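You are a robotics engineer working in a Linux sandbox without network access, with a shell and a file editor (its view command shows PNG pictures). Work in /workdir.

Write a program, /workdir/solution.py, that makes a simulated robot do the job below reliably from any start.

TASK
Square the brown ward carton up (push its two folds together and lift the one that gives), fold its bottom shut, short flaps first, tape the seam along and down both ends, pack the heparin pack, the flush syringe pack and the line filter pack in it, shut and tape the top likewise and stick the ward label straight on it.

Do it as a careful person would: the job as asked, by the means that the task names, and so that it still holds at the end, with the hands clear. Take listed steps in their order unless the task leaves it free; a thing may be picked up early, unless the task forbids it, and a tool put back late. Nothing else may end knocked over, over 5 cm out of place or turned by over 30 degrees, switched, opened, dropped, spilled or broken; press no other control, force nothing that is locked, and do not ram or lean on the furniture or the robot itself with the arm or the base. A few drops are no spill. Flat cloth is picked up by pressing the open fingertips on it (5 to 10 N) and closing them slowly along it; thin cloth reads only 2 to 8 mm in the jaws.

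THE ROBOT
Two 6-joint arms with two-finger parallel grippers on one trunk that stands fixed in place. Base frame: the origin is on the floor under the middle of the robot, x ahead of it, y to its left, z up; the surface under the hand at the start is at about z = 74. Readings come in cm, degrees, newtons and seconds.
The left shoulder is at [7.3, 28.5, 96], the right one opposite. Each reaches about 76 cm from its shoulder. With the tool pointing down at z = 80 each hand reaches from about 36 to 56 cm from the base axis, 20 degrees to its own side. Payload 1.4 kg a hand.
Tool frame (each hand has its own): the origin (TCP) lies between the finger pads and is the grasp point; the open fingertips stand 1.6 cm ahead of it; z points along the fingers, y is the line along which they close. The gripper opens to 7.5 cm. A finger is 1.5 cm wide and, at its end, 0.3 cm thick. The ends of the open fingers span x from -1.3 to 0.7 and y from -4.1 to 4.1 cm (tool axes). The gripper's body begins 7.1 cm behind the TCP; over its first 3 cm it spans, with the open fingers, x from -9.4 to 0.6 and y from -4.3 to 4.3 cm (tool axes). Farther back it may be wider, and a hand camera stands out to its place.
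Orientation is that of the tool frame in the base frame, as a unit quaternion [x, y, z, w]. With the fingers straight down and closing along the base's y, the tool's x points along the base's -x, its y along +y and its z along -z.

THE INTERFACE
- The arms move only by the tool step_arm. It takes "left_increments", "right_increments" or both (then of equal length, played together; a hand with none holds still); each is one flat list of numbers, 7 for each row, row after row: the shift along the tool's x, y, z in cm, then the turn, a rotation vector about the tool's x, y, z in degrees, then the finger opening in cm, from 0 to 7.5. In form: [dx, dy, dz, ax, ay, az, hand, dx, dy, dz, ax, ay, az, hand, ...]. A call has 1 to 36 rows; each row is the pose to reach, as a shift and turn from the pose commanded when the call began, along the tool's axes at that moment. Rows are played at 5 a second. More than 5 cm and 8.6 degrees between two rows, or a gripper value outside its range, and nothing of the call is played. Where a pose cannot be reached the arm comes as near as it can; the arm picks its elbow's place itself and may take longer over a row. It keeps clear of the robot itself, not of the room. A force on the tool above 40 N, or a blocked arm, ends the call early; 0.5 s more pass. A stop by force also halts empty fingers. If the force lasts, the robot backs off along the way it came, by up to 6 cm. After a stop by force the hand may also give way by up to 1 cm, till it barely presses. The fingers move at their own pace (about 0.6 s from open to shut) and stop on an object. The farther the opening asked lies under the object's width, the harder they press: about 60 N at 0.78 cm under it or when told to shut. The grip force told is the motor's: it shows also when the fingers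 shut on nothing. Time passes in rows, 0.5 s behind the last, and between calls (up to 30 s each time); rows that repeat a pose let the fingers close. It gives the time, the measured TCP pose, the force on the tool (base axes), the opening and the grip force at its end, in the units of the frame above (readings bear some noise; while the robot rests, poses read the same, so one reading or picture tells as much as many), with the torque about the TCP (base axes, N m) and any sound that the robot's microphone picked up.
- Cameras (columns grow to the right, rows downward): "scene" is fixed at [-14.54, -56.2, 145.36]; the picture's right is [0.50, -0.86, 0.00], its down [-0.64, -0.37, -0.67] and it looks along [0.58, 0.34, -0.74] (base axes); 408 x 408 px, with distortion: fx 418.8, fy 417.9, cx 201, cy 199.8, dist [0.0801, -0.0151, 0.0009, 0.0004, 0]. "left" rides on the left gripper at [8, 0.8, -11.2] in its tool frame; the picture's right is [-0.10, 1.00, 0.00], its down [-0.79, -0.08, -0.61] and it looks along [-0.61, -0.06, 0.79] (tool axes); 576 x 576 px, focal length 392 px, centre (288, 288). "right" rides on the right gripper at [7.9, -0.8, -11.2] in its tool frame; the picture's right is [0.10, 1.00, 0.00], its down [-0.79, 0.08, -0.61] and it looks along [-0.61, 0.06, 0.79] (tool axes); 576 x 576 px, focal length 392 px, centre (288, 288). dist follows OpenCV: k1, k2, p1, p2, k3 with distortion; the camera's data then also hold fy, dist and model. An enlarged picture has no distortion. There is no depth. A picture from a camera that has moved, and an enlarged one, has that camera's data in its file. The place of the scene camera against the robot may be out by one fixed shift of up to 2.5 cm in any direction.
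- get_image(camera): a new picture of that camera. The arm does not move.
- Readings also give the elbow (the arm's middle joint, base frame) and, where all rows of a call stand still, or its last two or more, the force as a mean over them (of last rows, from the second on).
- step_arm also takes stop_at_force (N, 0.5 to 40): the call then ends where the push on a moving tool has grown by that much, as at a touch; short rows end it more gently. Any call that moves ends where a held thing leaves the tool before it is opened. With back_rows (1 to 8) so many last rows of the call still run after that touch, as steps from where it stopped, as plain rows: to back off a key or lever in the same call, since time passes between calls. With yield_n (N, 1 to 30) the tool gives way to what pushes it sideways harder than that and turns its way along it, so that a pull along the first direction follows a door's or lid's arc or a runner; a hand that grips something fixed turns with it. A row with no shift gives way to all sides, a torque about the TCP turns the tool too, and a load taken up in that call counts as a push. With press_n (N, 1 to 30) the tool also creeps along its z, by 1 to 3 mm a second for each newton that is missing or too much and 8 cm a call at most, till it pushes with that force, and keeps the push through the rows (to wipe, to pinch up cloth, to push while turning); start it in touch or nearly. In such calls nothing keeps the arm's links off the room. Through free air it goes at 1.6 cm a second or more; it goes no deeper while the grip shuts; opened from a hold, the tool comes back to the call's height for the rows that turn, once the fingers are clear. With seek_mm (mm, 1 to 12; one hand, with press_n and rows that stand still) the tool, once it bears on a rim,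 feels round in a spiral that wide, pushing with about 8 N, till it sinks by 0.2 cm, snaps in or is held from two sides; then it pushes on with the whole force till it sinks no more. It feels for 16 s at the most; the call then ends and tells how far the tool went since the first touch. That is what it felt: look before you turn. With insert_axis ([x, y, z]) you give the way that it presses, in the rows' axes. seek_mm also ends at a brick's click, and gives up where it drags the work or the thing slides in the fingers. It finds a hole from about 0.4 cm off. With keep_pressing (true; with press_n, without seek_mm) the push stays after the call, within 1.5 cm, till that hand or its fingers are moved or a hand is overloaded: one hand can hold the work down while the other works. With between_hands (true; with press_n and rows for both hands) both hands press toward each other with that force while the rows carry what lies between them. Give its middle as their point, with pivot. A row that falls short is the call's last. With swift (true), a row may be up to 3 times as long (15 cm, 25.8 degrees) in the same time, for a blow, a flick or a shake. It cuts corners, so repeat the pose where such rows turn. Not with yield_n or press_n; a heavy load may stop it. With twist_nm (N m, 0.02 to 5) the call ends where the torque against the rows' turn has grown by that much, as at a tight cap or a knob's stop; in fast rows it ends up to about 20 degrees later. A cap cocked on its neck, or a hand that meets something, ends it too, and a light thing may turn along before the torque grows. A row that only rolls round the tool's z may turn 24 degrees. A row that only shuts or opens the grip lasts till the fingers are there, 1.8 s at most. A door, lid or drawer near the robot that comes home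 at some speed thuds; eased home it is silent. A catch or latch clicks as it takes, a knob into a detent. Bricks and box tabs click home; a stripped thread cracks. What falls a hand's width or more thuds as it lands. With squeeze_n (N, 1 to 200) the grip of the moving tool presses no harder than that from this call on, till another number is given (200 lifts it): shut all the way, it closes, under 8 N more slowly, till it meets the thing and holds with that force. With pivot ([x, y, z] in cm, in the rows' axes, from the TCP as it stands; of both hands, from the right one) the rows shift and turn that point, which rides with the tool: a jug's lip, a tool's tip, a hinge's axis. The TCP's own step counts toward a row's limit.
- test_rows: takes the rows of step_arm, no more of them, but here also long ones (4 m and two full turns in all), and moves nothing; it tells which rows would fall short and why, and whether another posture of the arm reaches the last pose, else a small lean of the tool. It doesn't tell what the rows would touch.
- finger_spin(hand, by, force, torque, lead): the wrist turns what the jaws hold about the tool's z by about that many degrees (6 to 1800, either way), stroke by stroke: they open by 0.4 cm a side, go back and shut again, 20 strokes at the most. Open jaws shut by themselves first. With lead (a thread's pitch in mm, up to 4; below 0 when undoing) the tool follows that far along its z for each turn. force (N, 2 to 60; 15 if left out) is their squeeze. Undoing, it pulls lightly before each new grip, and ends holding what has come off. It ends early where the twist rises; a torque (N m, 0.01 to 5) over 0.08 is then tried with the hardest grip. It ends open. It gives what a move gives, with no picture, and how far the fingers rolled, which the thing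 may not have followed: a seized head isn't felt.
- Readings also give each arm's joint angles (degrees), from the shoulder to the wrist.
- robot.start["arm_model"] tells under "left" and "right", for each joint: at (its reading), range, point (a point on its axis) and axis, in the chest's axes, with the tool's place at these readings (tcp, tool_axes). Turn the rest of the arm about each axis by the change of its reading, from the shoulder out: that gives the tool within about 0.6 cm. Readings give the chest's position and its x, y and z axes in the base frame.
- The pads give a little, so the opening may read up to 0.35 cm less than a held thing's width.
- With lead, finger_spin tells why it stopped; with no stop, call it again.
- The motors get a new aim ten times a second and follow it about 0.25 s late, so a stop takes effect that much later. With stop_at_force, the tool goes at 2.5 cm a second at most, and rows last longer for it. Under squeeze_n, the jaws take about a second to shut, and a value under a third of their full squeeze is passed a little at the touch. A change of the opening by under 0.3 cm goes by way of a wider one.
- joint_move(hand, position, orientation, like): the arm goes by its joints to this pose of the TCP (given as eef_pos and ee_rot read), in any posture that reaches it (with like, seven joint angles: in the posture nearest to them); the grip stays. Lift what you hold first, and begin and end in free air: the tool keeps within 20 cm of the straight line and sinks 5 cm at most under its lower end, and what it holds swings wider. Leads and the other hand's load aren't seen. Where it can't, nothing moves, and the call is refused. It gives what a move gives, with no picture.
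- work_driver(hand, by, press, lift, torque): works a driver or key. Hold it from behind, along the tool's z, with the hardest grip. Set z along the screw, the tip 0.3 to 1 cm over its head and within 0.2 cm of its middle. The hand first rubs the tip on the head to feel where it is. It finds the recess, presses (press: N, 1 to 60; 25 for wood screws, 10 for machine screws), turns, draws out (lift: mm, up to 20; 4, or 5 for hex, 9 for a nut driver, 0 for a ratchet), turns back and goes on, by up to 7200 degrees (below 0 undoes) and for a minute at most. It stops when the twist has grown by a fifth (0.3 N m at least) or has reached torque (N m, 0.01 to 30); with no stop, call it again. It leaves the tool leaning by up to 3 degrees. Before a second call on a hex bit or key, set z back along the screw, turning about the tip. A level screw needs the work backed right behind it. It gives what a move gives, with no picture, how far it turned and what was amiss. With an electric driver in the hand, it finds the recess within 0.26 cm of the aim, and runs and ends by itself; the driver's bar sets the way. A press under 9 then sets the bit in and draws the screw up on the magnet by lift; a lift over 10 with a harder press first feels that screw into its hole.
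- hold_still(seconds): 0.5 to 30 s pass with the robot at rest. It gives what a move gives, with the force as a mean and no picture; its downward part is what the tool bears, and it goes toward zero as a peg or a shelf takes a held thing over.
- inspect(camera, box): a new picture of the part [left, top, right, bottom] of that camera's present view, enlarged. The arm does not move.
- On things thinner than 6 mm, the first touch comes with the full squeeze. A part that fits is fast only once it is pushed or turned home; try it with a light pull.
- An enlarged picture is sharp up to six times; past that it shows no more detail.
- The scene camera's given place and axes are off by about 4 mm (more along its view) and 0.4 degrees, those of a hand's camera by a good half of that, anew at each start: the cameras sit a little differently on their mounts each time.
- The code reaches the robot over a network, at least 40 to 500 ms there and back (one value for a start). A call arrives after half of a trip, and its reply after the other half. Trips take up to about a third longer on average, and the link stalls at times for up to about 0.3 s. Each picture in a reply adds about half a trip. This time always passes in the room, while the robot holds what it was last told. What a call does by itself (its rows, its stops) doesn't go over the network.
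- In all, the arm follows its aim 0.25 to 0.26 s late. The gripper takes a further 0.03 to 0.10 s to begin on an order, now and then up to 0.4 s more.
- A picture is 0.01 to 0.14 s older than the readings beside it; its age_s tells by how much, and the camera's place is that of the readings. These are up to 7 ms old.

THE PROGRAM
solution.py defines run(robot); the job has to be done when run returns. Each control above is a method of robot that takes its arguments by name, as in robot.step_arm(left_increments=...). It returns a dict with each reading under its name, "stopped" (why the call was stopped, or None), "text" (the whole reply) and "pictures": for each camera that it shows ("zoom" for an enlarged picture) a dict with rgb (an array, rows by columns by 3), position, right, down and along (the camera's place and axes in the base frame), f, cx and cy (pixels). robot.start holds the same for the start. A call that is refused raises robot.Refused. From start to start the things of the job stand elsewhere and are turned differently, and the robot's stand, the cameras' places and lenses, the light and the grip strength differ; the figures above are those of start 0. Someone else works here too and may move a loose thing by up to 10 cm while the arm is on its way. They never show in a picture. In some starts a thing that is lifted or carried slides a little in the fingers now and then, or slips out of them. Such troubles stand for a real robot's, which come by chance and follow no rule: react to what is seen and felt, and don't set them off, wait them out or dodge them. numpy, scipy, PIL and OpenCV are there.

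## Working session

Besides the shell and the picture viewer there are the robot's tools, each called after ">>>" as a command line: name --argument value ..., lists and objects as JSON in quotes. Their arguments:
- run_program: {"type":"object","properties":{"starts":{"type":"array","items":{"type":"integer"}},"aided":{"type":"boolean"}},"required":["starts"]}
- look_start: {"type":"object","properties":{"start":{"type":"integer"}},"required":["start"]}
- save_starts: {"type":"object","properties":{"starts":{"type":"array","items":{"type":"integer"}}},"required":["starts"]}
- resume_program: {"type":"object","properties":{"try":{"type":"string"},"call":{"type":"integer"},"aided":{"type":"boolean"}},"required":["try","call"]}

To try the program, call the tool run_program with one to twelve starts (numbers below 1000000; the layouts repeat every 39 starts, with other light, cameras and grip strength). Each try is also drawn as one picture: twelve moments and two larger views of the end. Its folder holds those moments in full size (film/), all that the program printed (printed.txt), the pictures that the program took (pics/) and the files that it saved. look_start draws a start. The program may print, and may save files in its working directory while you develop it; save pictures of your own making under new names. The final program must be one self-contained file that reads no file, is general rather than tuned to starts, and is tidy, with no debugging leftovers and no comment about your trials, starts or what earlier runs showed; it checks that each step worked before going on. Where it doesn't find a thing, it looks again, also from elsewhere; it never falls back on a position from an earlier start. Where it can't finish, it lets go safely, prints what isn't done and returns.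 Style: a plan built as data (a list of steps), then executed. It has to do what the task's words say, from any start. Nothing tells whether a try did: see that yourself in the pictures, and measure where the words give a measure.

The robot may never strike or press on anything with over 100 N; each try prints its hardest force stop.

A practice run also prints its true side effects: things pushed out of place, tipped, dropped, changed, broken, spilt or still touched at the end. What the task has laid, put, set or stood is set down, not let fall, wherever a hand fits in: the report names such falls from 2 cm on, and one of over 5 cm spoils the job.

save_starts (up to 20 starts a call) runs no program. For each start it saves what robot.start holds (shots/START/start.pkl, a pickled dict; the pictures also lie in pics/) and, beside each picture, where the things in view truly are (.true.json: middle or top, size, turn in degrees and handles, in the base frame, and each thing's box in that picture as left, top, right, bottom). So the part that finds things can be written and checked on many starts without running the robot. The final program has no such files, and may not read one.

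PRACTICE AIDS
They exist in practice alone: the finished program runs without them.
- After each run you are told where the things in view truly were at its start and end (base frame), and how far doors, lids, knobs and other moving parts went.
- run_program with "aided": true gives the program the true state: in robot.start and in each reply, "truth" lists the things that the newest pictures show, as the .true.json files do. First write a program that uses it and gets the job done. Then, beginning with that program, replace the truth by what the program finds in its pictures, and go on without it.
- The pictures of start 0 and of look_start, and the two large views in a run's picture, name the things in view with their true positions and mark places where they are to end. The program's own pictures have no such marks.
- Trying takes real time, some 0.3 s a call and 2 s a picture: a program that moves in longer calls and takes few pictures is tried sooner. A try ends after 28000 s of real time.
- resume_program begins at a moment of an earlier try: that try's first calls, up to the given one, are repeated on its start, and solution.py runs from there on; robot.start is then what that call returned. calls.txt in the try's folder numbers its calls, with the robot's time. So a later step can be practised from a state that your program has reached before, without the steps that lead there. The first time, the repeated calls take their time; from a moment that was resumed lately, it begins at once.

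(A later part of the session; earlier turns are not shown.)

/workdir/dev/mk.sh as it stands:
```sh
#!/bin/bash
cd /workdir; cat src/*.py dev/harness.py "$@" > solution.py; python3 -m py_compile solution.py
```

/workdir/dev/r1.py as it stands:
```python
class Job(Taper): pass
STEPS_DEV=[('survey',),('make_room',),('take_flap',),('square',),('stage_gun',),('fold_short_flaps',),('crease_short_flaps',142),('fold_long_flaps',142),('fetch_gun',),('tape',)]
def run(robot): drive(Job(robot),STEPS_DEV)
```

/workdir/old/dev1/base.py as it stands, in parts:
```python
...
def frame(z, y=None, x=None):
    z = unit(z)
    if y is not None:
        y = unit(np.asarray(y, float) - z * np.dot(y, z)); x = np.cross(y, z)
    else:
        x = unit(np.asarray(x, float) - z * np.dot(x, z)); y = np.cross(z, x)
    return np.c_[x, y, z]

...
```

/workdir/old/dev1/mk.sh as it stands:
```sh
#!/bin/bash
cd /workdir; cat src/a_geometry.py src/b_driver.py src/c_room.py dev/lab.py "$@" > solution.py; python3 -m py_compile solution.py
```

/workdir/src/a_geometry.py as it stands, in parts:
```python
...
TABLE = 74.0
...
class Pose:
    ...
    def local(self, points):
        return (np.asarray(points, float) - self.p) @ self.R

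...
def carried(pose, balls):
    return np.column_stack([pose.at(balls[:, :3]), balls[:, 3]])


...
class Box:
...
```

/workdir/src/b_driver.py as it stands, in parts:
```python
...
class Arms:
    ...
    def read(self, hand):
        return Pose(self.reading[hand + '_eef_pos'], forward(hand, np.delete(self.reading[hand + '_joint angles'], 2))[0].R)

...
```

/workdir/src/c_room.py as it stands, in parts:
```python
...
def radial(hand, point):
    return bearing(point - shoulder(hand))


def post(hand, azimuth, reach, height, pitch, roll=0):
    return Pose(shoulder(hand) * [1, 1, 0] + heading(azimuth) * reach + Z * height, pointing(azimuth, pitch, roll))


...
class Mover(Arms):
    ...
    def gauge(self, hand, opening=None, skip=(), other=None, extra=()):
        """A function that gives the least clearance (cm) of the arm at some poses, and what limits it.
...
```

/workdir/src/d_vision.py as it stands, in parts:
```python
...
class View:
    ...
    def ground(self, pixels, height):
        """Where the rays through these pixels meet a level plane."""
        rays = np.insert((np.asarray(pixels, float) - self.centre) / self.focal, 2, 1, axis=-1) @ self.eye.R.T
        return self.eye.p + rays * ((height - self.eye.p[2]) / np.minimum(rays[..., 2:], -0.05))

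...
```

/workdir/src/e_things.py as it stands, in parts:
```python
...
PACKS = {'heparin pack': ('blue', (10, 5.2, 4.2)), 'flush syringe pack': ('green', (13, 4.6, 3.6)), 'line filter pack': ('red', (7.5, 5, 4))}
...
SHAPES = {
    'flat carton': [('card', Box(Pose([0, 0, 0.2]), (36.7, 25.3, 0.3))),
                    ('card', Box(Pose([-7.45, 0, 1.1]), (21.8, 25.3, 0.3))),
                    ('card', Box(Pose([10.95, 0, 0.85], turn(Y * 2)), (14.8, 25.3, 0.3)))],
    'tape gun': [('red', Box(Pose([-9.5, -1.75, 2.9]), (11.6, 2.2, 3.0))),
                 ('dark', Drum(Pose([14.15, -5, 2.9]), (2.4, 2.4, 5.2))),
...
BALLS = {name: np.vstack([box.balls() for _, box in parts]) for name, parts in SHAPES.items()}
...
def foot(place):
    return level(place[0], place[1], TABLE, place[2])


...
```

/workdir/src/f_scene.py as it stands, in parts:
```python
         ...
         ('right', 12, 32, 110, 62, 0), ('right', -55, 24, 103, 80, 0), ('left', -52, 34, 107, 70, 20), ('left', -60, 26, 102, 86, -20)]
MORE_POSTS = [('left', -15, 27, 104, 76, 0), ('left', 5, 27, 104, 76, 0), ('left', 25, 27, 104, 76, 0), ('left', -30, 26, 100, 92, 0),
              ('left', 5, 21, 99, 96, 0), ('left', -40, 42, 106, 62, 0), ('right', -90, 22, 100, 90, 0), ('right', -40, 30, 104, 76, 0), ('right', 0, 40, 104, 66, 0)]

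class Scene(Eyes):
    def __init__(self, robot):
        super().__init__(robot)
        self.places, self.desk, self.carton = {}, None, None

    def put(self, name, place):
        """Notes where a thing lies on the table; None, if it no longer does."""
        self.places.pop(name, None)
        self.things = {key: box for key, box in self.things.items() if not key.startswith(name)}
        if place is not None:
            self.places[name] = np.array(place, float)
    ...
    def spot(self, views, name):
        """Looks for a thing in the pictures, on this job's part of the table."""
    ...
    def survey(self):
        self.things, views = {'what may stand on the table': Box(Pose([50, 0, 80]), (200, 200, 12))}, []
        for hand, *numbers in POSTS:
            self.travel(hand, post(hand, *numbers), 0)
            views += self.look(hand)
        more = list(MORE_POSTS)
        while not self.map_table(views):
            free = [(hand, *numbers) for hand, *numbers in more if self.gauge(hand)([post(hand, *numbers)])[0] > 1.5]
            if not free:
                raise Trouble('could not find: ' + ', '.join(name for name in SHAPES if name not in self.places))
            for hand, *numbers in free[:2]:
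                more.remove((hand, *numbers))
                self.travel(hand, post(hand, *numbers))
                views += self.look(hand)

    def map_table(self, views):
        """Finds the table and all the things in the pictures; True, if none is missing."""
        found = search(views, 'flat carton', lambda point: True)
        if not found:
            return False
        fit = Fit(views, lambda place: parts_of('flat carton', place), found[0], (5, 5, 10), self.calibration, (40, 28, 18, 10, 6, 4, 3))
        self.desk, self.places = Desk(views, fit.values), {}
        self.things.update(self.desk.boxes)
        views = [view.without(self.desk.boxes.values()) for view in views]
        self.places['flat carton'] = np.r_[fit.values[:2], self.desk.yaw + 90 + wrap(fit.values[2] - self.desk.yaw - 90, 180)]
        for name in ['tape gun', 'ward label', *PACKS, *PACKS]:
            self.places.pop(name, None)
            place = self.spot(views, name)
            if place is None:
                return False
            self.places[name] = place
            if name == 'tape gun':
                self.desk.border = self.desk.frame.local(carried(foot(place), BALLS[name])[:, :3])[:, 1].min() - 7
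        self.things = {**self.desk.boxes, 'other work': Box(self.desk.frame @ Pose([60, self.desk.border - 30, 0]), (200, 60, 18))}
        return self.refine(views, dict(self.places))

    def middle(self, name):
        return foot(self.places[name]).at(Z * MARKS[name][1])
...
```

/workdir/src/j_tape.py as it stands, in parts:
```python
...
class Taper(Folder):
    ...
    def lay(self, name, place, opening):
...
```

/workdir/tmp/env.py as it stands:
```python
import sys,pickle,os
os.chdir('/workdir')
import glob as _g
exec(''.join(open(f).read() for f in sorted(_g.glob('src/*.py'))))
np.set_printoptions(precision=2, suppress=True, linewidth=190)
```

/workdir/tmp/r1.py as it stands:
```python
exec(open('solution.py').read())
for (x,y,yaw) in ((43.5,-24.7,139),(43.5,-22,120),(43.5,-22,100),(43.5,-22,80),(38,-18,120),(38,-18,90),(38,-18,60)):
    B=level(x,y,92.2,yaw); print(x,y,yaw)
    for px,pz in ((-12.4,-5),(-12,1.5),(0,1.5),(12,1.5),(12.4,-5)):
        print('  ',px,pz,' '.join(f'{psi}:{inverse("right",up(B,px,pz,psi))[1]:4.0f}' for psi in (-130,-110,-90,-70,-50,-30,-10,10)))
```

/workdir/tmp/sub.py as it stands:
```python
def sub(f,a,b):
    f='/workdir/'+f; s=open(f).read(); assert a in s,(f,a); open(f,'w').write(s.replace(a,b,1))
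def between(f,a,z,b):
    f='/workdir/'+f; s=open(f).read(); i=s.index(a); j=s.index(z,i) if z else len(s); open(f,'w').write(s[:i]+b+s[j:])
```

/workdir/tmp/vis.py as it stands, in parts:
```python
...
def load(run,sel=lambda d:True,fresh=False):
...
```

>>> resume_program --try "056_start22" --call 45 --aided true

```text
start 22: the program ran to its end; ended at 153 s after 32 calls; force stops 0; side effects: none; picture: runs/057_start22/film.png
truly, at the start (base frame, cm): brown ward carton middle [51.3, -27.7, 74.2], turned -133.0 degrees; heparin pack middle [60.4, -4.8, 76.1], turned -135.0 degrees; brown ward carton inside top [47.9, -24.5, 81.8], turned -133.0 degrees; flush syringe pack middle [67.6, -9.9, 75.8], turned -116.0 degrees; line filter pack middle [73.7, -28.7, 76.0], turned 63.0 degrees; ward label middle [79.2, -13.8, 81.5], turned -128.0 degrees; brown ward carton back bottom flap middle [34.4, -32.4, 75.1], turned to 0.0 degrees (shut 90.0, open 0.0); brown ward carton back wall middle [41.1, -38.7, 75.1], turned to 178.0 degrees (shut 90.0, open 0.0); brown ward carton front bottom flap middle [44.6, -21.5, 74.2], turned to 0.0 degrees (shut 90.0, open 0.0); brown ward carton left bottom flap middle [47.3, -19.2, 74.8], turned to 0.0 degrees (shut 90.0, open 0.0); red tape gun middle [26.2, -54.9, 76.9], turned -41.0 degrees; brown ward carton back top flap middle [47.7, -44.9, 75.1], turned to 0.0 degrees (shut 90.0, open 0.0); brown ward carton left wall middle [53.7, -25.2, 74.8], turned to 2.0 degrees (shut 90.0, open 0.0); brown ward carton front top flap middle [58.0, -34.0, 74.2], turned to 0.0 degrees (shut 90.0, open 0.0); brown ward carton left top flap middle [60.1, -31.1, 74.8], turned to 0.0 degrees (shut 90.0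, open 0.0)
truly, at the end (base frame, cm): heparin pack middle [60.4, -4.8, 76.1], turned -135.0 degrees; brown ward carton inside top [47.9, -24.5, 81.8], turned -133.0 degrees; flush syringe pack middle [67.6, -9.9, 75.8], turned -116.0 degrees; line filter pack middle [73.7, -28.7, 76.0], turned 63.0 degrees; ward label middle [79.2, -13.8, 81.5], turned -128.0 degrees; brown ward carton back bottom flap middle [34.4, -32.4, 75.1], turned to 0.0 degrees (shut 90.0, open 0.0); brown ward carton back wall middle [41.1, -38.7, 75.1], turned to 178.0 degrees (shut 90.0, open 0.0); brown ward carton front bottom flap middle [44.6, -21.5, 74.2], turned to 0.0 degrees (shut 90.0, open 0.0); red tape gun middle [26.2, -54.9, 76.9], turned -41.0 degrees; brown ward carton left bottom flap middle [47.3, -19.2, 74.8], turned to 0.3 degrees (shut 90.0, open 0.0)
truly, parts that move: brown ward carton back bottom flap turns from 90 (shut) to 0 (open) degrees: 0 at the start, 0 to 0 on the way, 0 at the end; brown ward carton back wall turns from 90 (shut) to 0 (open) degrees: 178 at the start, 178 to 178 on the way, 178 at the end; brown ward carton front bottom flap turns from 90 (shut) to 0 (open) degrees: 0 at the start, 0 to 0 on the way, 0 at the end; brown ward carton left bottom flap turns from 90 (shut) to 0 (open) degrees: 0 at the start, 0 to 0.3 on the way, 0.3 at the end; brown ward carton back top flap turns from 90 (shut) to 0 (open) degrees: 0 at the start, 0 to 0 on the way, 0 at the end; brown ward carton left wall turns from 90 (shut) to 0 (open) degrees: 2 at the start, 2 to 2 on the way, 2 at the end; brown ward carton front top flap turns from 90 (shut) to 0 (open) degrees: 0 at the start, 0 to 0 on the way, 0 at the end; brown ward carton left top flap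 turns from 90 (shut) to 0 (open) degrees: 0 at the start, 0 to 0.4 on the way, 0.4 at the end
#49 aloft [ 54.65  -9.71 102.35] [ 42.76 -23.89 102.35] l[53.7, -25.2, 74.8] b[41.1, -38.7, 75.1] [51.3, -27.7, 74.2] -133.0 0 lw=2
#53 rolled 90 l[53.7, -25.2, 74.8] b[41.1, -38.7, 75.1] [51.3, -27.7, 74.2] -133.0 0 lw=2
#55 rolled 147 l[53.7, -25.2, 74.8] b[41.1, -38.7, 75.1] [51.3, -27.7, 74.2] -133.0 0 lw=2
#57 rolled 75 l[53.7, -25.2, 74.8] b[41.1, -38.7, 75.1] [51.3, -27.7, 74.2] -133.0 0 lw=2
#61 hanging [ 37.85 -16.38  86.6 ] [ 50.15 -34.62  86.6 ] l[53.7, -25.2, 74.8] b[41.1, -38.7, 75.1] [51.3, -27.7, 74.2] -133.0 0 lw=2
#63 down l[53.7, -25.2, 74.8] b[41.1, -38.7, 75.1] [51.3, -27.7, 74.2] -133.0 0 lw=2
   carton [ 42.5 -25.4 126.5  -3.7 -21.6  -0.6  -0.6   0. ] 14 0.06 
   carton [ 45.2 -27.2 129.1  -9.7 -20.9   0.4  -0.8   1.5] 29 0.06 
   carton [ 45.6 -27.2 130.2  -6.3 -21.7  -0.9   0.1   0.6] 31 0.06 
TROUBLE 77 square the carton is not standing where it was ['square:1451', 'find_carton:1146']
```

```bash
cd /workdir && ls runs/057_start22 && sed -n '28,47p' runs/056_start22/calls.txt | cut -c1-200; echo; head -50 runs/057_start22/calls.txt | cut -c1-200 | sed -n '1,8p;28,47p'
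```

```text
calls.txt
film
film.png
pics
printed.txt
solution.py
views.pkl
28 58.2 s step_arm
29 59.2 s step_arm
30 60.2 s step_arm
31 61.1 s step_arm
32 62.3 s step_arm
33 63.3 s step_arm
34 64.3 s step_arm
35 66.5 s step_arm
36 70.4 s step_arm
37 70.7 s get_image
38 72.9 s step_arm
39 74.6 s step_arm
40 75.6 s step_arm
41 79.7 s step_arm
42 82.2 s step_arm
43 83.8 s step_arm
44 84.1 s get_image
45 86.6 s step_arm
46 90.6 s step_arm
47 93.9 s step_arm

1 2.5 s step_arm
2 2.8 s get_image
3 4.8 s step_arm
4 5.1 s get_image
5 6.7 s step_arm
6 6.9 s get_image
7 10.4 s step_arm
8 10.6 s get_image
28 57.0 s step_arm
29 57.9 s step_arm
30 58.9 s step_arm
31 59.8 s step_arm
32 61.0 s step_arm
33 62.0 s step_arm
34 62.9 s step_arm
35 65.1 s step_arm
36 68.9 s step_arm
37 69.1 s get_image
38 71.3 s step_arm
39 73.0 s step_arm
40 74.0 s step_arm
41 78.3 s step_arm
42 82.2 s step_arm
43 83.8 s step_arm
44 84.1 s get_image
45 86.7 s step_arm
46 90.7 s step_arm
47 93.9 s step_arm
```

```bash
cd /workdir && ls runs/057_start22/pics | head -20; ls runs/057_start22/film; ls -l --time-style=full-iso runs/052_start*/printed.txt runs/055_start*/printed.txt runs/056_start*/printed.txt | cut -c30-; sed -n '1,27p' runs/056_start22/calls.txt | tr '\n' ';'; echo;  sed -n '1,27p' runs/057_start22/calls.txt | tr '\n' ';'
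```

```text
064_scene.json
064_scene.png
069_scene.json
069_scene.png
071_scene.json
071_scene.png
073_scene.json
073_scene.png
078_scene.json
078_scene.png
080_scene.json
080_scene.png
085_left.json
085_left.png
087_right.json
087_right.png
089_left.json
089_left.png
092_right.json
092_right.png
00_0s.png
01_10s.png
02_39s.png
03_51s.png
04_62s.png
05_74s.png
06_97s.png
07_103s.png
08_112s.png
09_127s.png
10_138s.png
11_153s.png
 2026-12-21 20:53:08.991387360 +0000 runs/052_start0/printed.txt
 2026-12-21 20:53:31.619758159 +0000 runs/052_start13/printed.txt
 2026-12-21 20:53:11.931387229 +0000 runs/052_start17/printed.txt
 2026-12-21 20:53:25.152903775 +0000 runs/052_start27/printed.txt
 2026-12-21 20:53:11.095387266 +0000 runs/052_start36/printed.txt
 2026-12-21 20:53:11.409875277 +0000 runs/052_start7/printed.txt
 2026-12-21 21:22:44.115308554 +0000 runs/055_start17/printed.txt
 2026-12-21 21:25:26.463301346 +0000 runs/055_start22/printed.txt
 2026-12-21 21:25:58.847299909 +0000 runs/055_start7/printed.txt
 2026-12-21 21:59:48.603209799 +0000 runs/056_start17/printed.txt
 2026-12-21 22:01:05.723206375 +0000 runs/056_start22/printed.txt
1 2.5 s step_arm;2 2.8 s get_image;3 4.8 s step_arm;4 5.1 s get_image;5 6.9 s step_arm;6 7.2 s get_image;7 10.7 s step_arm;8 11.0 s get_image;9 13.0 s step_arm;10 13.3 s get_image;11 16.4 s step_arm;12 16.8 s get_image;13 19.0 s step_arm;14 19.2 s get_image;15 21.3 s step_arm;16 21.6 s get_image;17 39.9 s step_arm;18 43.5 s step_arm;19 44.5 s step_arm;20 44.8 s get_image;21 46.4 s step_arm;22 50.1 s step_arm;23 51.2 s step_arm;24 52.2 s step_arm;25 54.2 s step_arm;26 55.8 s step_arm;27 57.2 s step_arm;
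1 2.5 s step_arm;2 2.8 s get_image;3 4.8 s step_arm;4 5.1 s get_image;5 6.7 s step_arm;6 6.9 s get_image;7 10.4 s step_arm;8 10.6 s get_image;9 12.6 s step_arm;10 12.9 s get_image;11 16.0 s step_arm;12 16.2 s get_image;13 18.4 s step_arm;14 18.7 s get_image;15 20.7 s step_arm;16 21.0 s get_image;17 39.1 s step_arm;18 42.5 s step_arm;19 43.5 s step_arm;20 43.8 s get_image;21 45.4 s step_arm;22 49.2 s step_arm;23 50.2 s step_arm;24 51.2 s step_arm;25 53.0 s step_arm;26 54.6 s step_arm;27 56.0 s step_arm;
```

```bash
cd /workdir && cat tmp/sv1.py tmp/vis.py | cut -c1-260; cat runs/056_start17/printed.txt | cut -c1-250; ls runs/056_start17/pics | grep png | tr '\n' ' '
```

```text
exec(open('/workdir/tmp/vis.py').read())
import time
class Off(Scene):
    def __init__(s,cal): s.places,s.desk,s.carton,s.things,s.calibration={},None,None,{},cal
    def take_stock(s,h): pass
for run in sys.argv[1:]:
    V=load(run,lambda d:d['step'] in('','survey'),fresh=True); T=V[-1].T; b=Off(V[0].cal); t=time.time()
    ok=b.map_table(V); D=b.desk
    print(run,ok,round(time.time()-t),np.round([D.yaw,D.front,D.back,D.left]),D.boxes['leaflet'].pose.p[:2],T.get('carton leaflet',{}).get('centre'),*[f'{n[:3]}{miss(T,n,p)}' for n,p in b.places.items()])
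exec(open('/workdir/tmp/env.py').read())
import glob,json
from PIL import Image
def load(run,sel=lambda d:True,fresh=False):
    D=pickle.load(open(run+'/views.pkl','rb')); fs=[f for f in sorted(glob.glob(run+'/pics/*.png')) if '/000_' not in f and ('left' in f or 'right' in f)][-len(D):]
    for d,f in zip(D,fs): d['file']=f
    D=[d for d in D if sel(d)]; V=[]; tables={}; cal=Calibration()
    for d in D:
        h=d['hand']; fs=[d['file']]
        pic=dict(d['pic'],rgb=np.array(Image.open(fs[0]).convert('RGB')))
        if not fresh: cal=Calibration(); cal.offset,cal.doubt=d['cal']; tables=d['tables']
        v=View(pic,h,Pose(*d['read']),d['width'],d['other'],cal,tables); v.rec=d; v.T=d['T']; v.cal=cal; V.append(v)
    return V
COL=dict(table=(0,160,0),card=(200,140,60),white=(255,255,255),tape=(255,200,0),red=(255,0,0),green=(0,255,200),blue=(0,0,255))
def classes(v):
    im=np.zeros(v.rgb.shape)+90*(1-v.colour['dark'][...,None])
    for k,c in COL.items(): a=v.colour[k][...,None]; im=im*(1-a)+a*np.array(c)
    im[v.open<.5]=(120,0,120); return im.astype(np.uint8)
def overlay(v,parts,marks=True,col=(0,255,255)):
    im=v.rgb.copy()
    for c,b in parts:
        o=v.outline(b.corners())
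        if o is not None: cv2.polylines(im,[np.int32(o*16)],True,col,1,cv2.LINE_AA,4)
    if marks:
        for m in edge_marks(v,parts,4): cv2.circle(im,(int(m[5]),int(m[6])),1,(255,0,0) if m[7]==0 else (0,0,255) if m[8] else (255,255,0),-1)
    return im
def sheet(ims,cols=4,size=300,out='tmp/m.png'):
    ims=[cv2.resize(i,(size,size),interpolation=cv2.INTER_AREA) for i in ims]; ims+=[ims[0]*0]*(-len(ims)%cols)
    Image.fromarray(np.vstack([np.hstack(ims[k:k+cols]) for k in range(0,len(ims),cols)])).save(out)

def truthplace(T,name):
    if name=='flat carton':
        a=np.array(T['left wall']['centre']); k=np.array(T['back wall']['centre']); return np.array([*((a*15+k*22)/37)[:2],bearing(a-k)])
    t=T[{'tape gun':'red tape gun'}.get(name,name)]; return np.array([*t['centre'][:2],t['yaw']])
def miss(T,name,p):
    try: d=np.array(p)-truthplace(T,name)
    except KeyError: return None
    d[2]=wrap(d[2],360 if name in('tape gun','ward label') else 180); return d.round(1)
TROUBLE 28 survey could not find: flush syringe pack, line filter pack ['survey:1069']
000_left.png 000_right.png 000_scene.png 002_right.png 005_left.png 007_right.png 010_right.png 012_right.png 015_right.png 017_left.png 019_left.png 022_left.png 024_left.png 027_left.png 029_right.png 032_right.png 034_right.png 
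```

```bash
cd /workdir && dev/mk.sh dev/r1.py && python3 tmp/sv1.py runs/056_start17 && cat > tmp/t.py <<'EOF'
exec(open('/workdir/tmp/vis.py').read())
V=load('runs/056_start17',fresh=True)
for v in V: print(v.hand,v.tool.p.round(),round(radial(v.hand,v.tool.p)),v.ground([[0,0],[575,0],[575,200],[0,200]],TABLE)[:,:2].round().tolist())
LAY=pickle.load(open('tmp/lay.pkl','rb'))
for n,T in LAY.items():
    print(n,*[f"{k[:3]}({T[k]['centre'][0]:.0f},{T[k]['centre'][1]:.0f})" for k in (*PACKS,'ward label','red tape gun') if k in T], round(T['carton leaflet']['yaw']+90) if 'carton leaflet' in T else '')
EOF
python3 tmp/t.py
```

```text
runs/056_start17 False 15 [ 1. 17. 89. 43.] [ 74.39 -13.49] [72.2, -14.1, 87.3] fla[0.4 0.3 1.4] tap[0.7 0.7 0. ] war[-0.5  0.7  3. ] hep[-0.1  0.3  2. ]
right [ 13. -48.  98.] -68 [[-10.0, -48.0], [28.0, -28.0], [40.0, -39.0], [-8.0, -64.0]]
left [ 35.  12. 106.] -32 [[24.0, -10.0], [55.0, 30.0], [85.0, 28.0], [34.0, -36.0]]
right [ 25. -39. 100.] -25 [[4.0, -50.0], [35.0, -18.0], [51.0, -24.0], [10.0, -66.0]]
right [ 31. -23. 104.] 15 [[50.0, -44.0], [16.0, -11.0], [22.0, 9.0], [75.0, -38.0]]
right [ 37. -23. 110.] 12 [[58.0, -50.0], [39.0, 4.0], [62.0, 32.0], [98.0, -62.0]]
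right [ 20. -50. 103.] -55 [[0.0, -64.0], [36.0, -34.0], [56.0, -41.0], [5.0, -86.0]]
left [ 27.   3. 107.] -52 [[9.0, -4.0], [61.0, 6.0], [87.0, -18.0], [2.0, -27.0]]
left [ 19.   7. 102.] -60 [[-1.0, -5.0], [32.0, 26.0], [50.0, 20.0], [5.0, -25.0]]
left [ 32.  23. 104.] -15 [[24.0, 2.0], [40.0, 46.0], [65.0, 50.0], [39.0, -16.0]]
left [ 33.  32. 104.] 5 [[33.0, 10.0], [34.0, 57.0], [55.0, 70.0], [53.0, -2.0]]
left [ 38.   3. 106.] -40 [[27.0, -20.0], [64.0, 16.0], [101.0, 8.0], [33.0, -52.0]]
right [  6. -52. 100.] -90 [[-16.0, -47.0], [27.0, -43.0], [36.0, -59.0], [-22.0, -64.0]]
right [ 29. -49. 104.] -40 [[15.0, -70.0], [42.0, -30.0], [65.0, -32.0], [26.0, -92.0]]
right [ 46. -30. 104.] 0 [[54.0, -55.0], [49.0, -7.0], [71.0, 10.0], [82.0, -70.0]]
0 hep(34,0) flu(45,-3) lin(53,-8) war(61,-15) 
1 hep(46,-4) flu(58,-9) lin(67,-1) war(75,-19) 
2 hep(49,8) flu(66,-4) lin(64,-24) war(70,-11) red(10,-52) -45
3 hep(52,4) flu(53,-18) lin(59,-30) war(72,-21) red(17,-63) 
4 hep(42,6) flu(58,4) lin(61,-12) war(70,-2) red(13,-50) -43
5 hep(52,2) flu(58,-10) lin(64,-29) war(72,-12) red(17,-63) 
6 hep(43,-5) flu(61,-7) lin(66,-26) war(74,-14) 
7 hep(60,-11) flu(51,-22) lin(45,-10) war(64,-26) red(6,-60) -35
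8 hep(41,5) flu(60,6) lin(54,-22) war(67,-7) red(6,-49) -45
9 hep(57,-9) flu(65,-2) lin(54,-41) war(77,-16) 
10 hep(45,5) flu(62,3) lin(63,-13) war(76,-5) -48
11 hep(54,8) flu(57,-5) lin(64,-13) war(77,-9) red(12,-50) -48
12 hep(36,3) flu(57,1) lin(45,-6) war(67,-7) -45
13 hep(49,14) flu(58,3) lin(54,-13) war(72,-0) red(18,-41) -44
14 hep(51,6) flu(64,-5) lin(71,-22) war(77,-11) 
15 hep(49,-6) flu(62,-9) lin(62,-31) war(72,-18) 
16 hep(55,-3) flu(66,-6) lin(64,-22) war(78,-9) 
17 hep(38,22) flu(28,35) lin(54,13) war(54,33) red(40,-39) 
18 hep(65,-7) flu(50,-3) lin(57,-18) war(70,-18) red(10,-59) -45
19 hep(55,-10) flu(62,-1) lin(66,-22) war(74,-14) red(13,-56) 
20 hep(45,-7) flu(67,-2) lin(54,-14) war(74,-14) red(13,-56) 
21 hep(58,-30) flu(51,-1) lin(42,-11) war(70,-22) 
22 hep(60,-5) flu(68,-10) lin(74,-29) war(79,-14) red(26,-55) 
23 hep(46,5) flu(58,-3) lin(56,-25) war(71,-14) red(7,-53) -53
24 hep(44,4) flu(54,-7) lin(56,10) war(72,-23) red(10,-51) -49
25 hep(34,-4) flu(51,-4) lin(54,-24) war(60,-9) 
26 hep(56,10) flu(66,2) lin(52,-3) war(77,-9) red(16,-51) -57
27 hep(49,-6) flu(59,-12) lin(62,-19) war(78,-26) red(22,-59) -47
28 hep(61,2) flu(55,-16) lin(48,-2) war(73,-14) red(11,-54) -44
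29 hep(38,-9) flu(60,-7) lin(60,-24) war(70,-18) red(10,-59) -45
30 hep(54,7) flu(58,-3) lin(68,6) war(68,-10) red(10,-50) -40
31 hep(45,1) flu(54,-12) lin(64,-30) war(70,-18) red(10,-59) 
32 hep(52,-17) flu(63,-12) lin(65,-35) war(74,-21) red(13,-63) 
33 hep(43,-0) flu(59,-0) lin(56,-17) war(70,-7) red(17,-57) -44
34 hep(64,7) flu(47,2) lin(64,-8) war(72,-17) red(23,-51) -45
35 hep(38,2) flu(52,-9) lin(49,10) war(65,-13) red(3,-55) -46
36 hep(44,-18) flu(54,-4) lin(52,-32) war(63,-18) red(2,-59) -45
37 hep(46,-10) flu(58,-23) lin(63,-10) war(68,-34) 
38 hep(56,-7) flu(33,-21) lin(52,-19) war(70,-32) 
```

```bash
cd /workdir && cat > tmp/t.py <<'EOF'
exec(open('/workdir/tmp/vis.py').read())
class R: start=pickle.load(open('shots/17/start.pkl','rb'))
b=Scene(R); b.things={'what may stand on the table': Box(Pose([50, 0, 80]), (200, 200, 12)),'left wall':Box(Pose([0,64,124]),(400,40,100))}
for p in MORE_POSTS+[('left',-10,21,99,96,0),('left',0,22,100,92,0),('left',0,22,99,94,0),('left',0,24,100,92,0)]: print(p,b.gauge(p[0],0,('arm',))([post(*p)]))
EOF
python3 tmp/t.py
```

```text
('left', -15, 27, 104, 76, 0) (np.float64(2.398863515478152), 'reach')
('left', 5, 27, 104, 76, 0) (np.float64(2.398863515478152), 'reach')
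('left', 25, 27, 104, 76, 0) (np.float64(-3.9085966925257396), 'left wall')
('left', -30, 26, 100, 92, 0) (np.float64(1.1431042677106718), 'reach')
('left', 5, 21, 99, 96, 0) (np.float64(1.1306981480500895), 'reach')
('left', -40, 42, 106, 62, 0) (np.float64(4.060367075175469), 'reach')
('right', -90, 22, 100, 90, 0) (np.float64(1.6057956466345247), 'reach')
('right', -40, 30, 104, 76, 0) (np.float64(2.3738842003920126), 'reach')
('right', 0, 40, 104, 66, 0) (np.float64(4.141846464027248), 'reach')
('left', -10, 21, 99, 96, 0) (np.float64(1.1306981480500895), 'reach')
('left', 0, 22, 100, 92, 0) (np.float64(1.2874016030102098), 'reach')
('left', 0, 22, 99, 94, 0) (np.float64(1.4256248160262175), 'reach')
('left', 0, 24, 100, 92, 0) (np.float64(1.2506789312804159), 'reach')
```

```bash
cd /workdir && cat > tmp/e1.py <<'EOF'
from sub import *
f='src/f_scene.py'
between(f,"MORE_POSTS =","\n\nclass Scene","""MORE_POSTS = [('left', 0, 22, 99, 94, 0), ('left', -15, 27, 104, 76, 0), ('left', 5, 27, 104, 76, 0), ('left', -30, 26, 100, 92, 0),
              ('left', 25, 27, 104, 76, 0), ('left', -40, 42, 106, 62, 0), ('right', -90, 22, 100, 90, 0), ('right', -40, 30, 104, 76, 0),
              ('right', 0, 40, 104, 66, 0)]
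""")
sub(f,"[0] > 1.5]","[0] > 1]")
between(f,"            place = self.spot(views, name)\n            if place is None:\n                return False","        self.things = {**self.desk.boxes, 'other","""            place = self.spot(views, name)
            if place is not None:
                self.places[name] = place
            elif name not in PACKS:
                return False
            if name == 'tape gun':
                self.desk.border = self.desk.frame.local(carried(foot(place), BALLS[name])[:, :3])[:, 1].min() - 7
        if len(self.places) < len(SHAPES):
            return False
""")
EOF
PYTHONPATH=tmp python3 tmp/e1.py && dev/mk.sh dev/r1.py && python3 dev/dry.py 7 2>&1 | tail -3
```

```text
7 [ 41. -24. 124.] 130 14s 3  fold:1501 r reach -0.1|tape:1763 r arm -1.6
```

>>> run_program --starts '[22,7,17]' --aided true

```text
start 22: the program ran to its end; ended at 269 s after 121 calls; force stops 0; side effects: none; picture: runs/058_start22/film.png
truly, at the start (base frame, cm): brown ward carton middle [51.3, -27.7, 74.2], turned -133.0 degrees; heparin pack middle [60.4, -4.8, 76.1], turned -135.0 degrees; brown ward carton inside top [47.9, -24.5, 81.8], turned -133.0 degrees; flush syringe pack middle [67.6, -9.9, 75.8], turned -116.0 degrees; line filter pack middle [73.7, -28.7, 76.0], turned 63.0 degrees; ward label middle [79.2, -13.8, 81.5], turned -128.0 degrees; brown ward carton back bottom flap middle [34.4, -32.4, 75.1], turned to 0.0 degrees (shut 90.0, open 0.0); brown ward carton back wall middle [41.1, -38.7, 75.1], turned to 178.0 degrees (shut 90.0, open 0.0); brown ward carton front bottom flap middle [44.6, -21.5, 74.2], turned to 0.0 degrees (shut 90.0, open 0.0); brown ward carton left bottom flap middle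 [47.3, -19.2, 74.8], turned to 0.0 degrees (shut 90.0, open 0.0); red tape gun middle [26.2, -54.9, 76.9], turned -41.0 degrees; brown ward carton back top flap middle [47.7, -44.9, 75.1], turned to 0.0 degrees (shut 90.0, open 0.0); brown ward carton left wall middle [53.7, -25.2, 74.8], turned to 2.0 degrees (shut 90.0, open 0.0); brown ward carton front top flap middle [58.0, -34.0, 74.2], turned to 0.0 degrees (shut 90.0, open 0.0); brown ward carton left top flap middle [60.1, -31.1, 74.8], turned to 0.0 degrees (shut 90.0, open 0.0)
truly, at the end (base frame, cm): brown ward carton middle [28.4, -27.7, 86.8], turned -66.0 degrees; heparin pack middle [60.4, -4.8, 76.1], turned -135.0 degrees; brown ward carton inside top [35.4, -24.6, 91.6], turned -66.0 degrees; flush syringe pack middle [67.6, -9.9, 75.8], turned -116.0 degrees; line filter pack middle [73.7, -28.7, 76.0], turned 63.0 degrees; ward label middle [79.2, -13.8, 81.5], turned -128.0 degrees; brown ward carton front bottom flap middle [28.3, -27.7, 95.9], turned to -1.3 degrees (shut 90.0, open 0.0); brown ward carton left bottom flap middle [32.4, -18.1, 92.6], turned to 77.0 degrees (shut 90.0, open 0.0); brown ward carton right bottom flap middle [38.7, -31.7, 92.5], turned to 78.4 degrees (shut 90.0, open 0.0); brown ward carton back bottom flap middle [42.7, -22.2, 96.0], turned to 0.6 degrees (shut 90.0, open 0.0); brown ward carton left wall middle [31.1, -14.7, 86.9], turned to 87.5 degrees (shut 90.0, open 0.0); brown ward carton right wall middle [40.1, -35.2, 86.9], turned to 87.5 degrees (shut 90.0, open 0.0); brown ward carton back wall middle [42.8, -22.1, 86.9], turned to 92.5 degrees (shut 90.0, open 0.0); brown ward carton front top flap middle [29.1, -27.4, 77.7], turned to 10.0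 degrees (shut 90.0, open 0.0); brown ward carton back top flap middle [42.8, -22.1, 77.8], turned to -0.2 degrees (shut 90.0, open 0.0); red tape gun middle [32.3, -48.2, 76.9], turned 7.0 degrees
truly, parts that move: brown ward carton back bottom flap turns from 90 (shut) to 0 (open) degrees: 0 at the start, -1.4 to 14.1 on the way, 0.6 at the end; brown ward carton back wall turns from 90 (shut) to 0 (open) degrees: 178 at the start, 45 to 178 on the way, 92.5 at the end; brown ward carton front bottom flap turns from 90 (shut) to 0 (open) degrees: 0 at the start, -1.4 to 0 on the way, -1.3 at the end; brown ward carton left bottom flap turns from 90 (shut) to 0 (open) degrees: 0 at the start, -46.1 to 135.6 on the way, 77 at the end; brown ward carton back top flap turns from 90 (shut) to 0 (open) degrees: 0 at the start, -3.4 to 3.2 on the way, -0.2 at the end; brown ward carton left wall turns from 90 (shut) to 0 (open) degrees: 2 at the start, 2 to 135 on the way, 87.5 at the end; brown ward carton front top flap turns from 90 (shut) to 0 (open) degrees: 0 at the start, -0.7 to 23.9 on the way, 10 at the end; brown ward carton left top flap turns from 90 (shut) to 0 (open) degrees: 0 at the start, -0.7 to 0.3 on the way, -0.7 at the end
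 101.6] [39.7, -20.1, 86.4] -134.0 9 lbf=-9 lw=88 rtf=1 rw=88
#53 rolled 147 l[45.2, -16.9, 94.1] r[34.7, -36.5, 95.6] b[44.3, -22.7, 99.7] [35.6, -30.7, 90.0] -119.0 20 lbf=-22 lw=135 rtf=1 rw=135
#55 rolled 75 l[50.1, -11.1, 95.3] r[39.3, -25.9, 82.4] b[44.2, -20.7, 96.2] [45.3, -16.3, 81.5] -126.0 36 lbf=-22 lw=110 rtf=1 rw=110
#59 hanging [ 37.85 -16.38  86.6 ] [ 50.15 -34.62  86.6 ] l[35.9, -10.9, 93.1] r[49.6, -28.4, 90.1] b[49.0, -15.2, 92.1] [36.5, -24.1, 91.0] -52.0 86 lbf=-33 lw=88 rw=88
#61 down l[38.7, -15.3, 87.2] b[52.3, -19.2, 87.6] [39.8, -28.2, 86.9] -49.0 87 ftf=2 lbf=-26 lw=84
   carton [ 46.1 -23.5 131.4  -6.3 -24.5   0.2  -0.2   0.7] 224 0.92 ('miss', array([-0.5, -0.2,  0.2]), 'lbf=-23 lw=84 rw=84')
== 3 square #67 65s 
   stage [ 26. -55. -40.] [ 26. -55. -40.] [ 32. -49.  10.]
== 4 stage_gun #79 21s 
#83 bent {'near': 115, 'far': 102} l[37.7, -14.6, 86.9] r[53.7, -30.2, 86.9] b[51.3, -17.2, 86.9] [40.1, -27.6, 86.9] -44.0 90 bbf=-1 btf=3 fbf=-1 lbf=120 lw=87 rbf=121 rtf=1 rw=87
   carton [ 45.3 -22.6 137.9  -3.2  63.4  -1.1  61.3   2.5] 224 0.81 ('miss', array([-0.3, -0.2,  2.4]), 'lbf=65 lw=87 rbf=64 rw=87')
== 5 fold_short_flaps #88 22s 
#92 bent {'far': 147} l[37.8, -14.7, 86.9] r[53.7, -30.5, 86.9] b[51.4, -17.5, 86.9] [40.0, -27.8, 86.9] -45.0 90 bbf=-1 btf=1 fbf=-1 lbf=65 lw=87 rbf=142 rw=87
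#97 bent {'near': 150} l[35.8, -12.3, 86.9] r[50.7, -29.0, 86.9] b[49.2, -15.8, 86.9] [37.3, -25.5, 86.9] -48.0 90 bbf=-1 btf=1 fbf=-1 ftf=1 lbf=136 lw=87 rbf=78 rw=87
   carton [ 43.3 -20.4 130.9  -1.7  88.8  -1.6  89.5  -2.8] 257 0.98 ('miss', array([-0. ,  0.1, -0.3]), 'lbf=77 lw=87 rbf=78 rw=87')
== 6 crease_short_flaps #102 37s 
   hold [10.   2.6  0.3] [-0.76  0.06 -0.64] (np.float64(1.6545450011776737), 'arm')
#107 bent {'outer': 75} l[35.2, -14.5, 86.5] r[41.5, -36.0, 86.8] b[45.7, -23.1, 87.0] [31.0, -27.4, 86.3] -74.0 87 bbf=14 btf=-3 fbf=-1 ftf=24 lbf=78 ltf=-1 lw=90 rbf=79 rw=90
   carton [ 35.3 -24.9 112.9  -2.   88.2  -0.4  88.8  40.5] 163 0.67 ('miss', array([-0.3,  0. , -0.8]), 'ftf=10 lbf=77 lw=88 rbf=78 rw=88')
   carton [ 35.3 -25.  112.7  -1.7  87.7  -0.5  87.   37.9] 333 0.63 ('miss', array([-0.3, -0. , -1. ]), 'ftf=10 lbf=77 lw=88 rbf=78 rw=88')
   carton [ 35.3 -25.  112.7  -1.6  86.5  -1.1  87.8  37.6] 317 0.62 ('miss', array([-0.3, -0.1, -1. ]), 'ftf=10 lbf=77 lw=88 rbf=78 rw=88')
TROUBLE 121 fold_long_flaps the carton is not standing where it was ['fold_long_flaps:1554', 'fold_long_flap:1548', 'find_carton:1150']

start 7: the program ran to its end; ended at 87 s after 56 calls; force stops 0; side effects: none; picture: runs/058_start7/film.png
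truly, at the start (base frame, cm): brown ward carton middle [30.2, -31.4, 74.2], turned -132.0 degrees; heparin pack middle [60.5, -10.8, 76.1], turned -15.0 degrees; brown ward carton inside top [26.7, -28.2, 81.8], turned -132.0 degrees; flush syringe pack middle [50.9, -22.1, 75.8], turned -130.0 degrees; line filter pack middle [44.8, -9.8, 76.0], turned -125.0 degrees; ward label middle [64.2, -26.0, 81.5], turned -162.0 degrees; brown ward carton left wall middle [32.5, -28.8, 74.8], turned to 2.0 degrees (shut 90.0, open 0.0); brown ward carton left bottom flap middle [26.0, -22.9, 74.8], turned to 0.0 degrees (shut 90.0, open 0.0); brown ward carton front bottom flap middle [23.4, -25.3, 74.2], turned to 0.0 degrees (shut 90.0, open 0.0); brown ward carton left top flap middle [39.1, -34.6, 74.8], turned to 0.0 degrees (shut 90.0, open 0.0); brown ward carton back wall middle [20.2, -42.6, 75.1], turned to 178.0 degrees (shut 90.0, open 0.0); brown ward carton front top flap middle [37.0, -37.5, 74.2], turned to 0.0 degrees (shut 90.0, open 0.0); brown ward carton back bottom flap middle [13.4, -36.5, 75.1], turned to 0.0 degrees (shut 90.0, open 0.0); brown ward carton back top flap middle [27.0, -48.6, 75.1], turned to 0.0 degrees (shut 90.0, open 0.0); red tape gun middle [5.8, -60.4, 76.9], turned -23.0 degrees; carton leaflet middle [47.6, -65.7, 87.3], turned -125.0 degrees
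truly, at the end (base frame, cm): brown ward carton middle [39.8, -34.0, 74.2], turned -141.0 degrees; heparin pack middle [60.5, -10.8, 76.1], turned -15.0 degrees; brown ward carton inside top [36.9, -30.3, 81.8], turned -141.0 degrees; flush syringe pack middle [62.7, -41.1, 75.8], turned -49.0 degrees; line filter pack middle [47.9, -4.0, 76.0], turned -125.0 degrees; ward label middle [64.2, -26.0, 81.5], turned -162.0 degrees; brown ward carton left wall middle [42.6, -31.8, 74.8], turned to 2.0 degrees (shut 90.0, open 0.0); brown ward carton left top flap middle [48.1, -38.6, 74.8], turned to 0.3 degrees (shut 90.0, open 0.0); brown ward carton front top flap middle [45.6, -41.1, 74.2], turned to 0.1 degrees (shut 90.0, open 0.0); brown ward carton left bottom flap middle [37.0, -25.0, 74.8], turned to 0.0 degrees (shut 90.0, open 0.0); brown ward carton front bottom flap middle [34.1, -26.9, 74.2], turned to 0.0 degrees (shut 90.0, open 0.0); brown ward carton back wall middle [28.2, -43.5, 75.1], turned to 178.0 degrees (shut 90.0, open 0.0); brown ward carton back top flap middle [34.0, -50.5, 75.1], turned to 0.0 degrees (shut 90.0, open 0.0); brown ward carton back bottom flap middle [22.5, -36.4, 75.1], turned to 0.0 degrees (shut 90.0, open 0.0); label feeder middle [65.0, -28.5, 77.7], turned -162.0 degrees; carton leaflet middle [47.6, -65.7, 87.3], turned -125.0 degrees
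truly, parts that move: brown ward carton left wall turns from 90 (shut) to 0 (open) degrees: 2 at the start, 2 to 2 on the way, 2 at the end; brown ward carton left bottom flap turns from 90 (shut) to 0 (open) degrees: 0 at the start, 0 to 0 on the way, 0 at the end; brown ward carton front bottom flap turns from 90 (shut) to 0 (open) degrees: 0 at the start, 0 to 0 on the way, 0 at the end; brown ward carton left top flap turns from 90 (shut) to 0 (open) degrees: 0 at the start, 0 to 0.3 on the way, 0.3 at the end; brown ward carton back wall turns from 90 (shut) to 0 (open) degrees: 178 at the start, 178 to 178 on the way, 178 at the end; brown ward carton front top flap turns from 90 (shut) to 0 (open) degrees: 0 at the start, 0 to 0.1 on the way, 0.1 at the end; brown ward carton back bottom flap turns from 90 (shut) to 0 (open) degrees: 0 at the start, 0 to 0 on the way, 0 at the end; brown ward carton back top flap turns from 90 (shut) to 0 (open) degrees: 0 at the start, 0 to 0 on the way, 0 at the end
== 0 survey #16 33s fla[0.3 0.5 1.5] tap[0.5 0.  2. ] war[-0.   1.1  1.9] hep[-0.1  1.2  0.6] flu[0.2 1.  0.3] lin[-0.1  0.9  0.6]
   site [ 41. -24. 124.] bench [ 27.52 -36.53] 18 True
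   slide line filter pack left [44.66 -8.92] [47.66 -2.92] 0 room 7.7
   slide flush syringe pack right [ 51.02 -21.25] [ 64.52 -40.75] 0 room 2.8
   site [ 41. -24. 124.] bench [ 37.24 -36.83] 47 True
   slide flat carton right [ 25.24 -36.83] [ 37.24 -36.83] 0 room 4.5
   site [ 41. -24. 124.] bench [ 41.   -27.49] 65 True
   slide flat carton right [ 25.   -29.49] [ 41.   -27.49] -64 room 5.2
   site [ 41. -24. 124.] bench [ 34.64 -37.57] 40 True
   slide flat carton right [ 24.64 -37.57] [ 34.64 -37.57] 0 room 4.2
TROUBLE 56 make_room there is no place to square the carton ['make_room:1332', 'choose_bench:1326']

start 17: the program ran to its end; ended at 113 s after 56 calls; force stops 0; side effects: none; picture: runs/058_start17/film.png
truly, at the start (base frame, cm): brown ward carton middle [34.1, -1.3, 74.2], turned -68.0 degrees; heparin pack middle [37.8, 22.0, 76.1], turned 161.0 degrees; brown ward carton inside top [29.7, -3.1, 81.8], turned -68.0 degrees; flush syringe pack middle [27.5, 35.1, 75.8], turned -78.0 degrees; line filter pack middle [54.4, 13.0, 76.0], turned 29.0 degrees; ward label middle [54.5, 33.3, 81.5], turned -71.0 degrees; brown ward carton left bottom flap middle [24.6, -1.3, 74.8], turned to 0.0 degrees (shut 90.0, open 0.0); brown ward carton front bottom flap middle [25.6, -4.7, 74.2], turned to 0.0 degrees (shut 90.0, open 0.0); brown ward carton left wall middle [32.8, 1.9, 74.8], turned to 2.0 degrees (shut 90.0, open 0.0); brown ward carton back bottom flap middle [31.1, -18.6, 75.1], turned to 0.0 degrees (shut 90.0, open 0.0); brown ward carton left top flap middle [40.9, 5.2, 74.8], turned to 0.0 degrees (shut 90.0, open 0.0); brown ward carton front top flap middle [42.5, 2.1, 74.2], turned to 0.0 degrees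 (shut 90.0, open 0.0); brown ward carton back wall middle [39.6, -15.3, 75.1], turned to 178.0 degrees (shut 90.0, open 0.0); brown ward carton back top flap middle [48.1, -11.9, 75.1], turned to 0.0 degrees (shut 90.0, open 0.0); label feeder middle [57.0, 34.1, 77.7], turned -71.0 degrees; red tape gun middle [40.3, -38.9, 76.9], turned -11.0 degrees
truly, at the end (base frame, cm): brown ward carton middle [42.1, -2.9, 74.2], turned -77.0 degrees; heparin pack middle [37.8, 22.0, 76.1], turned 161.0 degrees; brown ward carton inside top [37.5, -3.9, 81.8], turned -77.0 degrees; flush syringe pack middle [27.5, 35.1, 75.8], turned -78.0 degrees; line filter pack middle [54.3, 15.8, 76.0], turned 29.0 degrees; ward label middle [54.5, 33.3, 81.5], turned -71.0 degrees; brown ward carton front top flap middle [51.0, -0.8, 74.2], turned to 0.0 degrees (shut 90.0, open 0.0); brown ward carton front bottom flap middle [33.2, -4.9, 74.2], turned to -0.0 degrees (shut 90.0, open 0.0); brown ward carton left bottom flap middle [32.8, -1.4, 74.8], turned to 0.0 degrees (shut 90.0, open 0.0); brown ward carton left top flap middle [49.8, 2.5, 74.8], turned to 0.0 degrees (shut 90.0, open 0.0); brown ward carton left wall middle [41.3, 0.6, 74.8], turned to 2.0 degrees (shut 90.0, open 0.0); brown ward carton back top flap middle [54.4, -15.4, 75.1], turned to 0.0 degrees (shut 90.0, open 0.0); brown ward carton back wall middle [45.5, -17.5, 75.1], turned to 178.0 degrees (shut 90.0, open 0.0); brown ward carton back bottom flap middle [36.6, -19.5, 75.1], turned to 0.0 degrees (shut 90.0, open 0.0); carton leaflet middle [72.2, -14.1, 87.3], turned -95.0 degrees; red tape gun middle [40.3, -38.9, 76.9], turned -11.0 degrees
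truly, parts that move: brown ward carton left bottom flap turns from 90 (shut) to 0 (open) degrees: 0 at the start, 0 to 0 on the way, 0 at the end; brown ward carton front bottom flap turns from 90 (shut) to 0 (open) degrees: 0 at the start, 0 to 0 on the way, -0 at the end; brown ward carton left wall turns from 90 (shut) to 0 (open) degrees: 2 at the start, 2 to 2 on the way, 2 at the end; brown ward carton back bottom flap turns from 90 (shut) to 0 (open) degrees: 0 at the start, 0 to 0 on the way, 0 at the end; brown ward carton left top flap turns from 90 (shut) to 0 (open) degrees: 0 at the start, 0 to 0 on the way, 0 at the end; brown ward carton front top flap turns from 90 (shut) to 0 (open) degrees: 0 at the start, 0 to 0 on the way, 0 at the end; brown ward carton back wall turns from 90 (shut) to 0 (open) degrees: 178 at the start, 178 to 178 on the way, 178 at the end; brown ward carton back top flap turns from 90 (shut) to 0 (open) degrees: 0 at the start, 0 to 0 on the way, 0 at the end
== 0 survey #20 65s fla[0.4 0.5 1.6] tap[1.2 0.9 2.1] war[-0.   0.9  2.6] hep[-0.2  0.5  2. ] flu[-0.4  0.3  1. ] lin[-0.1  0.9  1.7]
   site [ 39.5 -16.5 124. ] bench [ 45.25 -11.8 ] 97 True
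   slide line filter pack left [54.28 13.86] [54.28 16.86] 0 room 6.8
   site [ 39.5 -16.5 124. ] bench [ 45.88 -10.17] 98 True
   slide flat carton right [37.88 -8.17] [ 45.88 -10.17] -16 room 4.2
   site [ 39.5 -16.5 124. ] bench [44.56 -9.88] 105 False
== 1 make_room #49 47s 
  ! 55 ['right hand out of reach, approached as far as the arm can: row 21 (row 21: the arm would meet the other arm; short by 0.8 cm and 0.0 degrees)']
  ! 56 ['right hand out of reach, approached as far as the arm can: row 1 (row 1: the arm would meet the other arm; short by 1.0 cm and 0.0 degrees)']
TROUBLE 56 take_flap right hand out of reach, approached as far as the arm can: row 1 (row 1: the arm would meet the other arm; short by 1.0 cm and 0.0 degrees) ['take_flap:1413', 'pin:1374', 'arrive:543', 'travel:539', 'move:391', 'play:356']
```

```bash
cd /workdir && cat tmp/mont.py; ls runs/058_start22/pics | grep scene.png | tr '\n' ' '; python3 tmp/mont.py tmp/m.png 2 500 $(ls runs/058_start22/pics/*scene.png | tail -1) runs/058_start22/film/10*.png
```

```text
import sys
from PIL import Image, ImageDraw
def mont(files, out, cols=4, size=None, labels=None):
    ims=[Image.open(f).convert('RGB') for f in files]
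    if size: ims=[i.resize((size,int(size*i.height/i.width)),Image.LANCZOS) for i in ims]
    w=max(i.width for i in ims);h=max(i.height for i in ims)
    rows=(len(ims)+cols-1)//cols
    M=Image.new('RGB',(w*cols,h*rows))
    for k,i in enumerate(ims):
        d=ImageDraw.Draw(i); d.text((3,3),labels[k] if labels else '/'.join(files[k].split('/')[-3:]),fill=(255,255,0))
        M.paste(i,((k%cols)*w,(k//cols)*h))
    M.save(out)
if __name__=='__main__':
    mont(sys.argv[4:],sys.argv[1],int(sys.argv[2]),int(sys.argv[3]))
000_scene.png 043_scene.png 051_scene.png 058_scene.png 064_scene.png 066_scene.png 068_scene.png 073_scene.png 075_scene.png 102_scene.png 113_scene.png 119_scene.png 131_scene.png 
```

View /workdir/tmp/m.png

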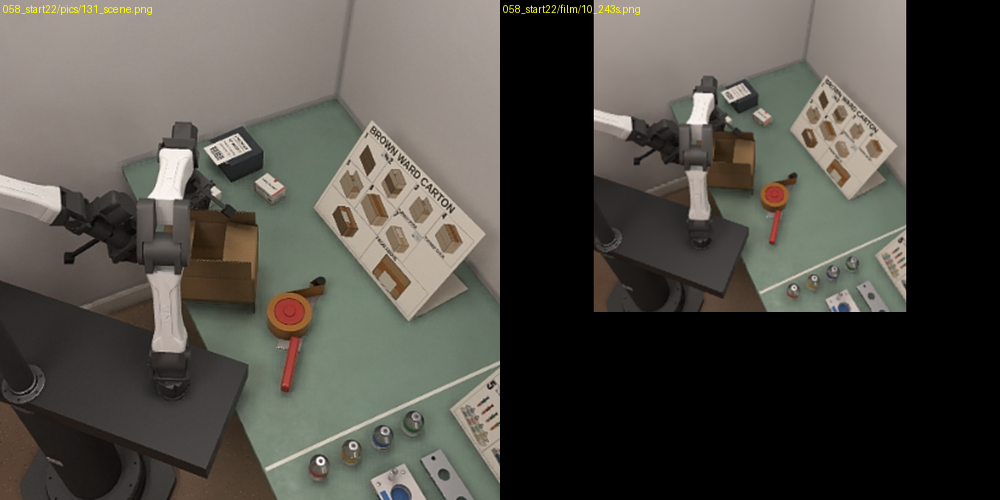

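```bash
cd /workdir && ls old/dev1; grep -l "back bottom\|long" old/dev1/*.py | head -20; grep -n "hold\|long" old/dev1/fold*.py | cut -c1-240 | head -30
```

```text
base.py
build.sh
dry.py
e1.py
e2.py
e3.py
e4.py
e5.py
e6.py
e7.py
e8.py
e9.py
f1.py
f2.py
f3.py
f4.py
f5.py
f6.py
f7.py
f8.py
flip.py
fold.py
fold2.py
fold3.py
g1.py
g2.py
g3.py
gun.py
kin.py
kin0.py
l1.py
l2.py
lab.py
mk.sh
p1.py
p2.py
p3.py
s1.py
s2.py
s3.py
s4.py
t1.py
t2.py
t3.py
t4.py
twist.py
v1.py
v2.py
old/dev1/base.py
old/dev1/f1.py
old/dev1/f5.py
old/dev1/f6.py
old/dev1/fold.py
old/dev1/fold3.py
old/dev1/kin0.py
old/dev1/lab.py
old/dev1/twist.py
old/dev1/fold.py:2:def arc(B,yaw,dist,along,r,ph):
old/dev1/fold.py:3:    return (B@level(0,0,0,yaw)@Pose([dist,along,0 if dist>9 else .4],turn(Y*-ph))).at(.4,0,r)
old/dev1/fold.py:23:    b.call('hold_still',seconds=dwell); look(b); b.state('dwelt')
old/dev1/fold3.py:1:def longs(b,B,top):
```

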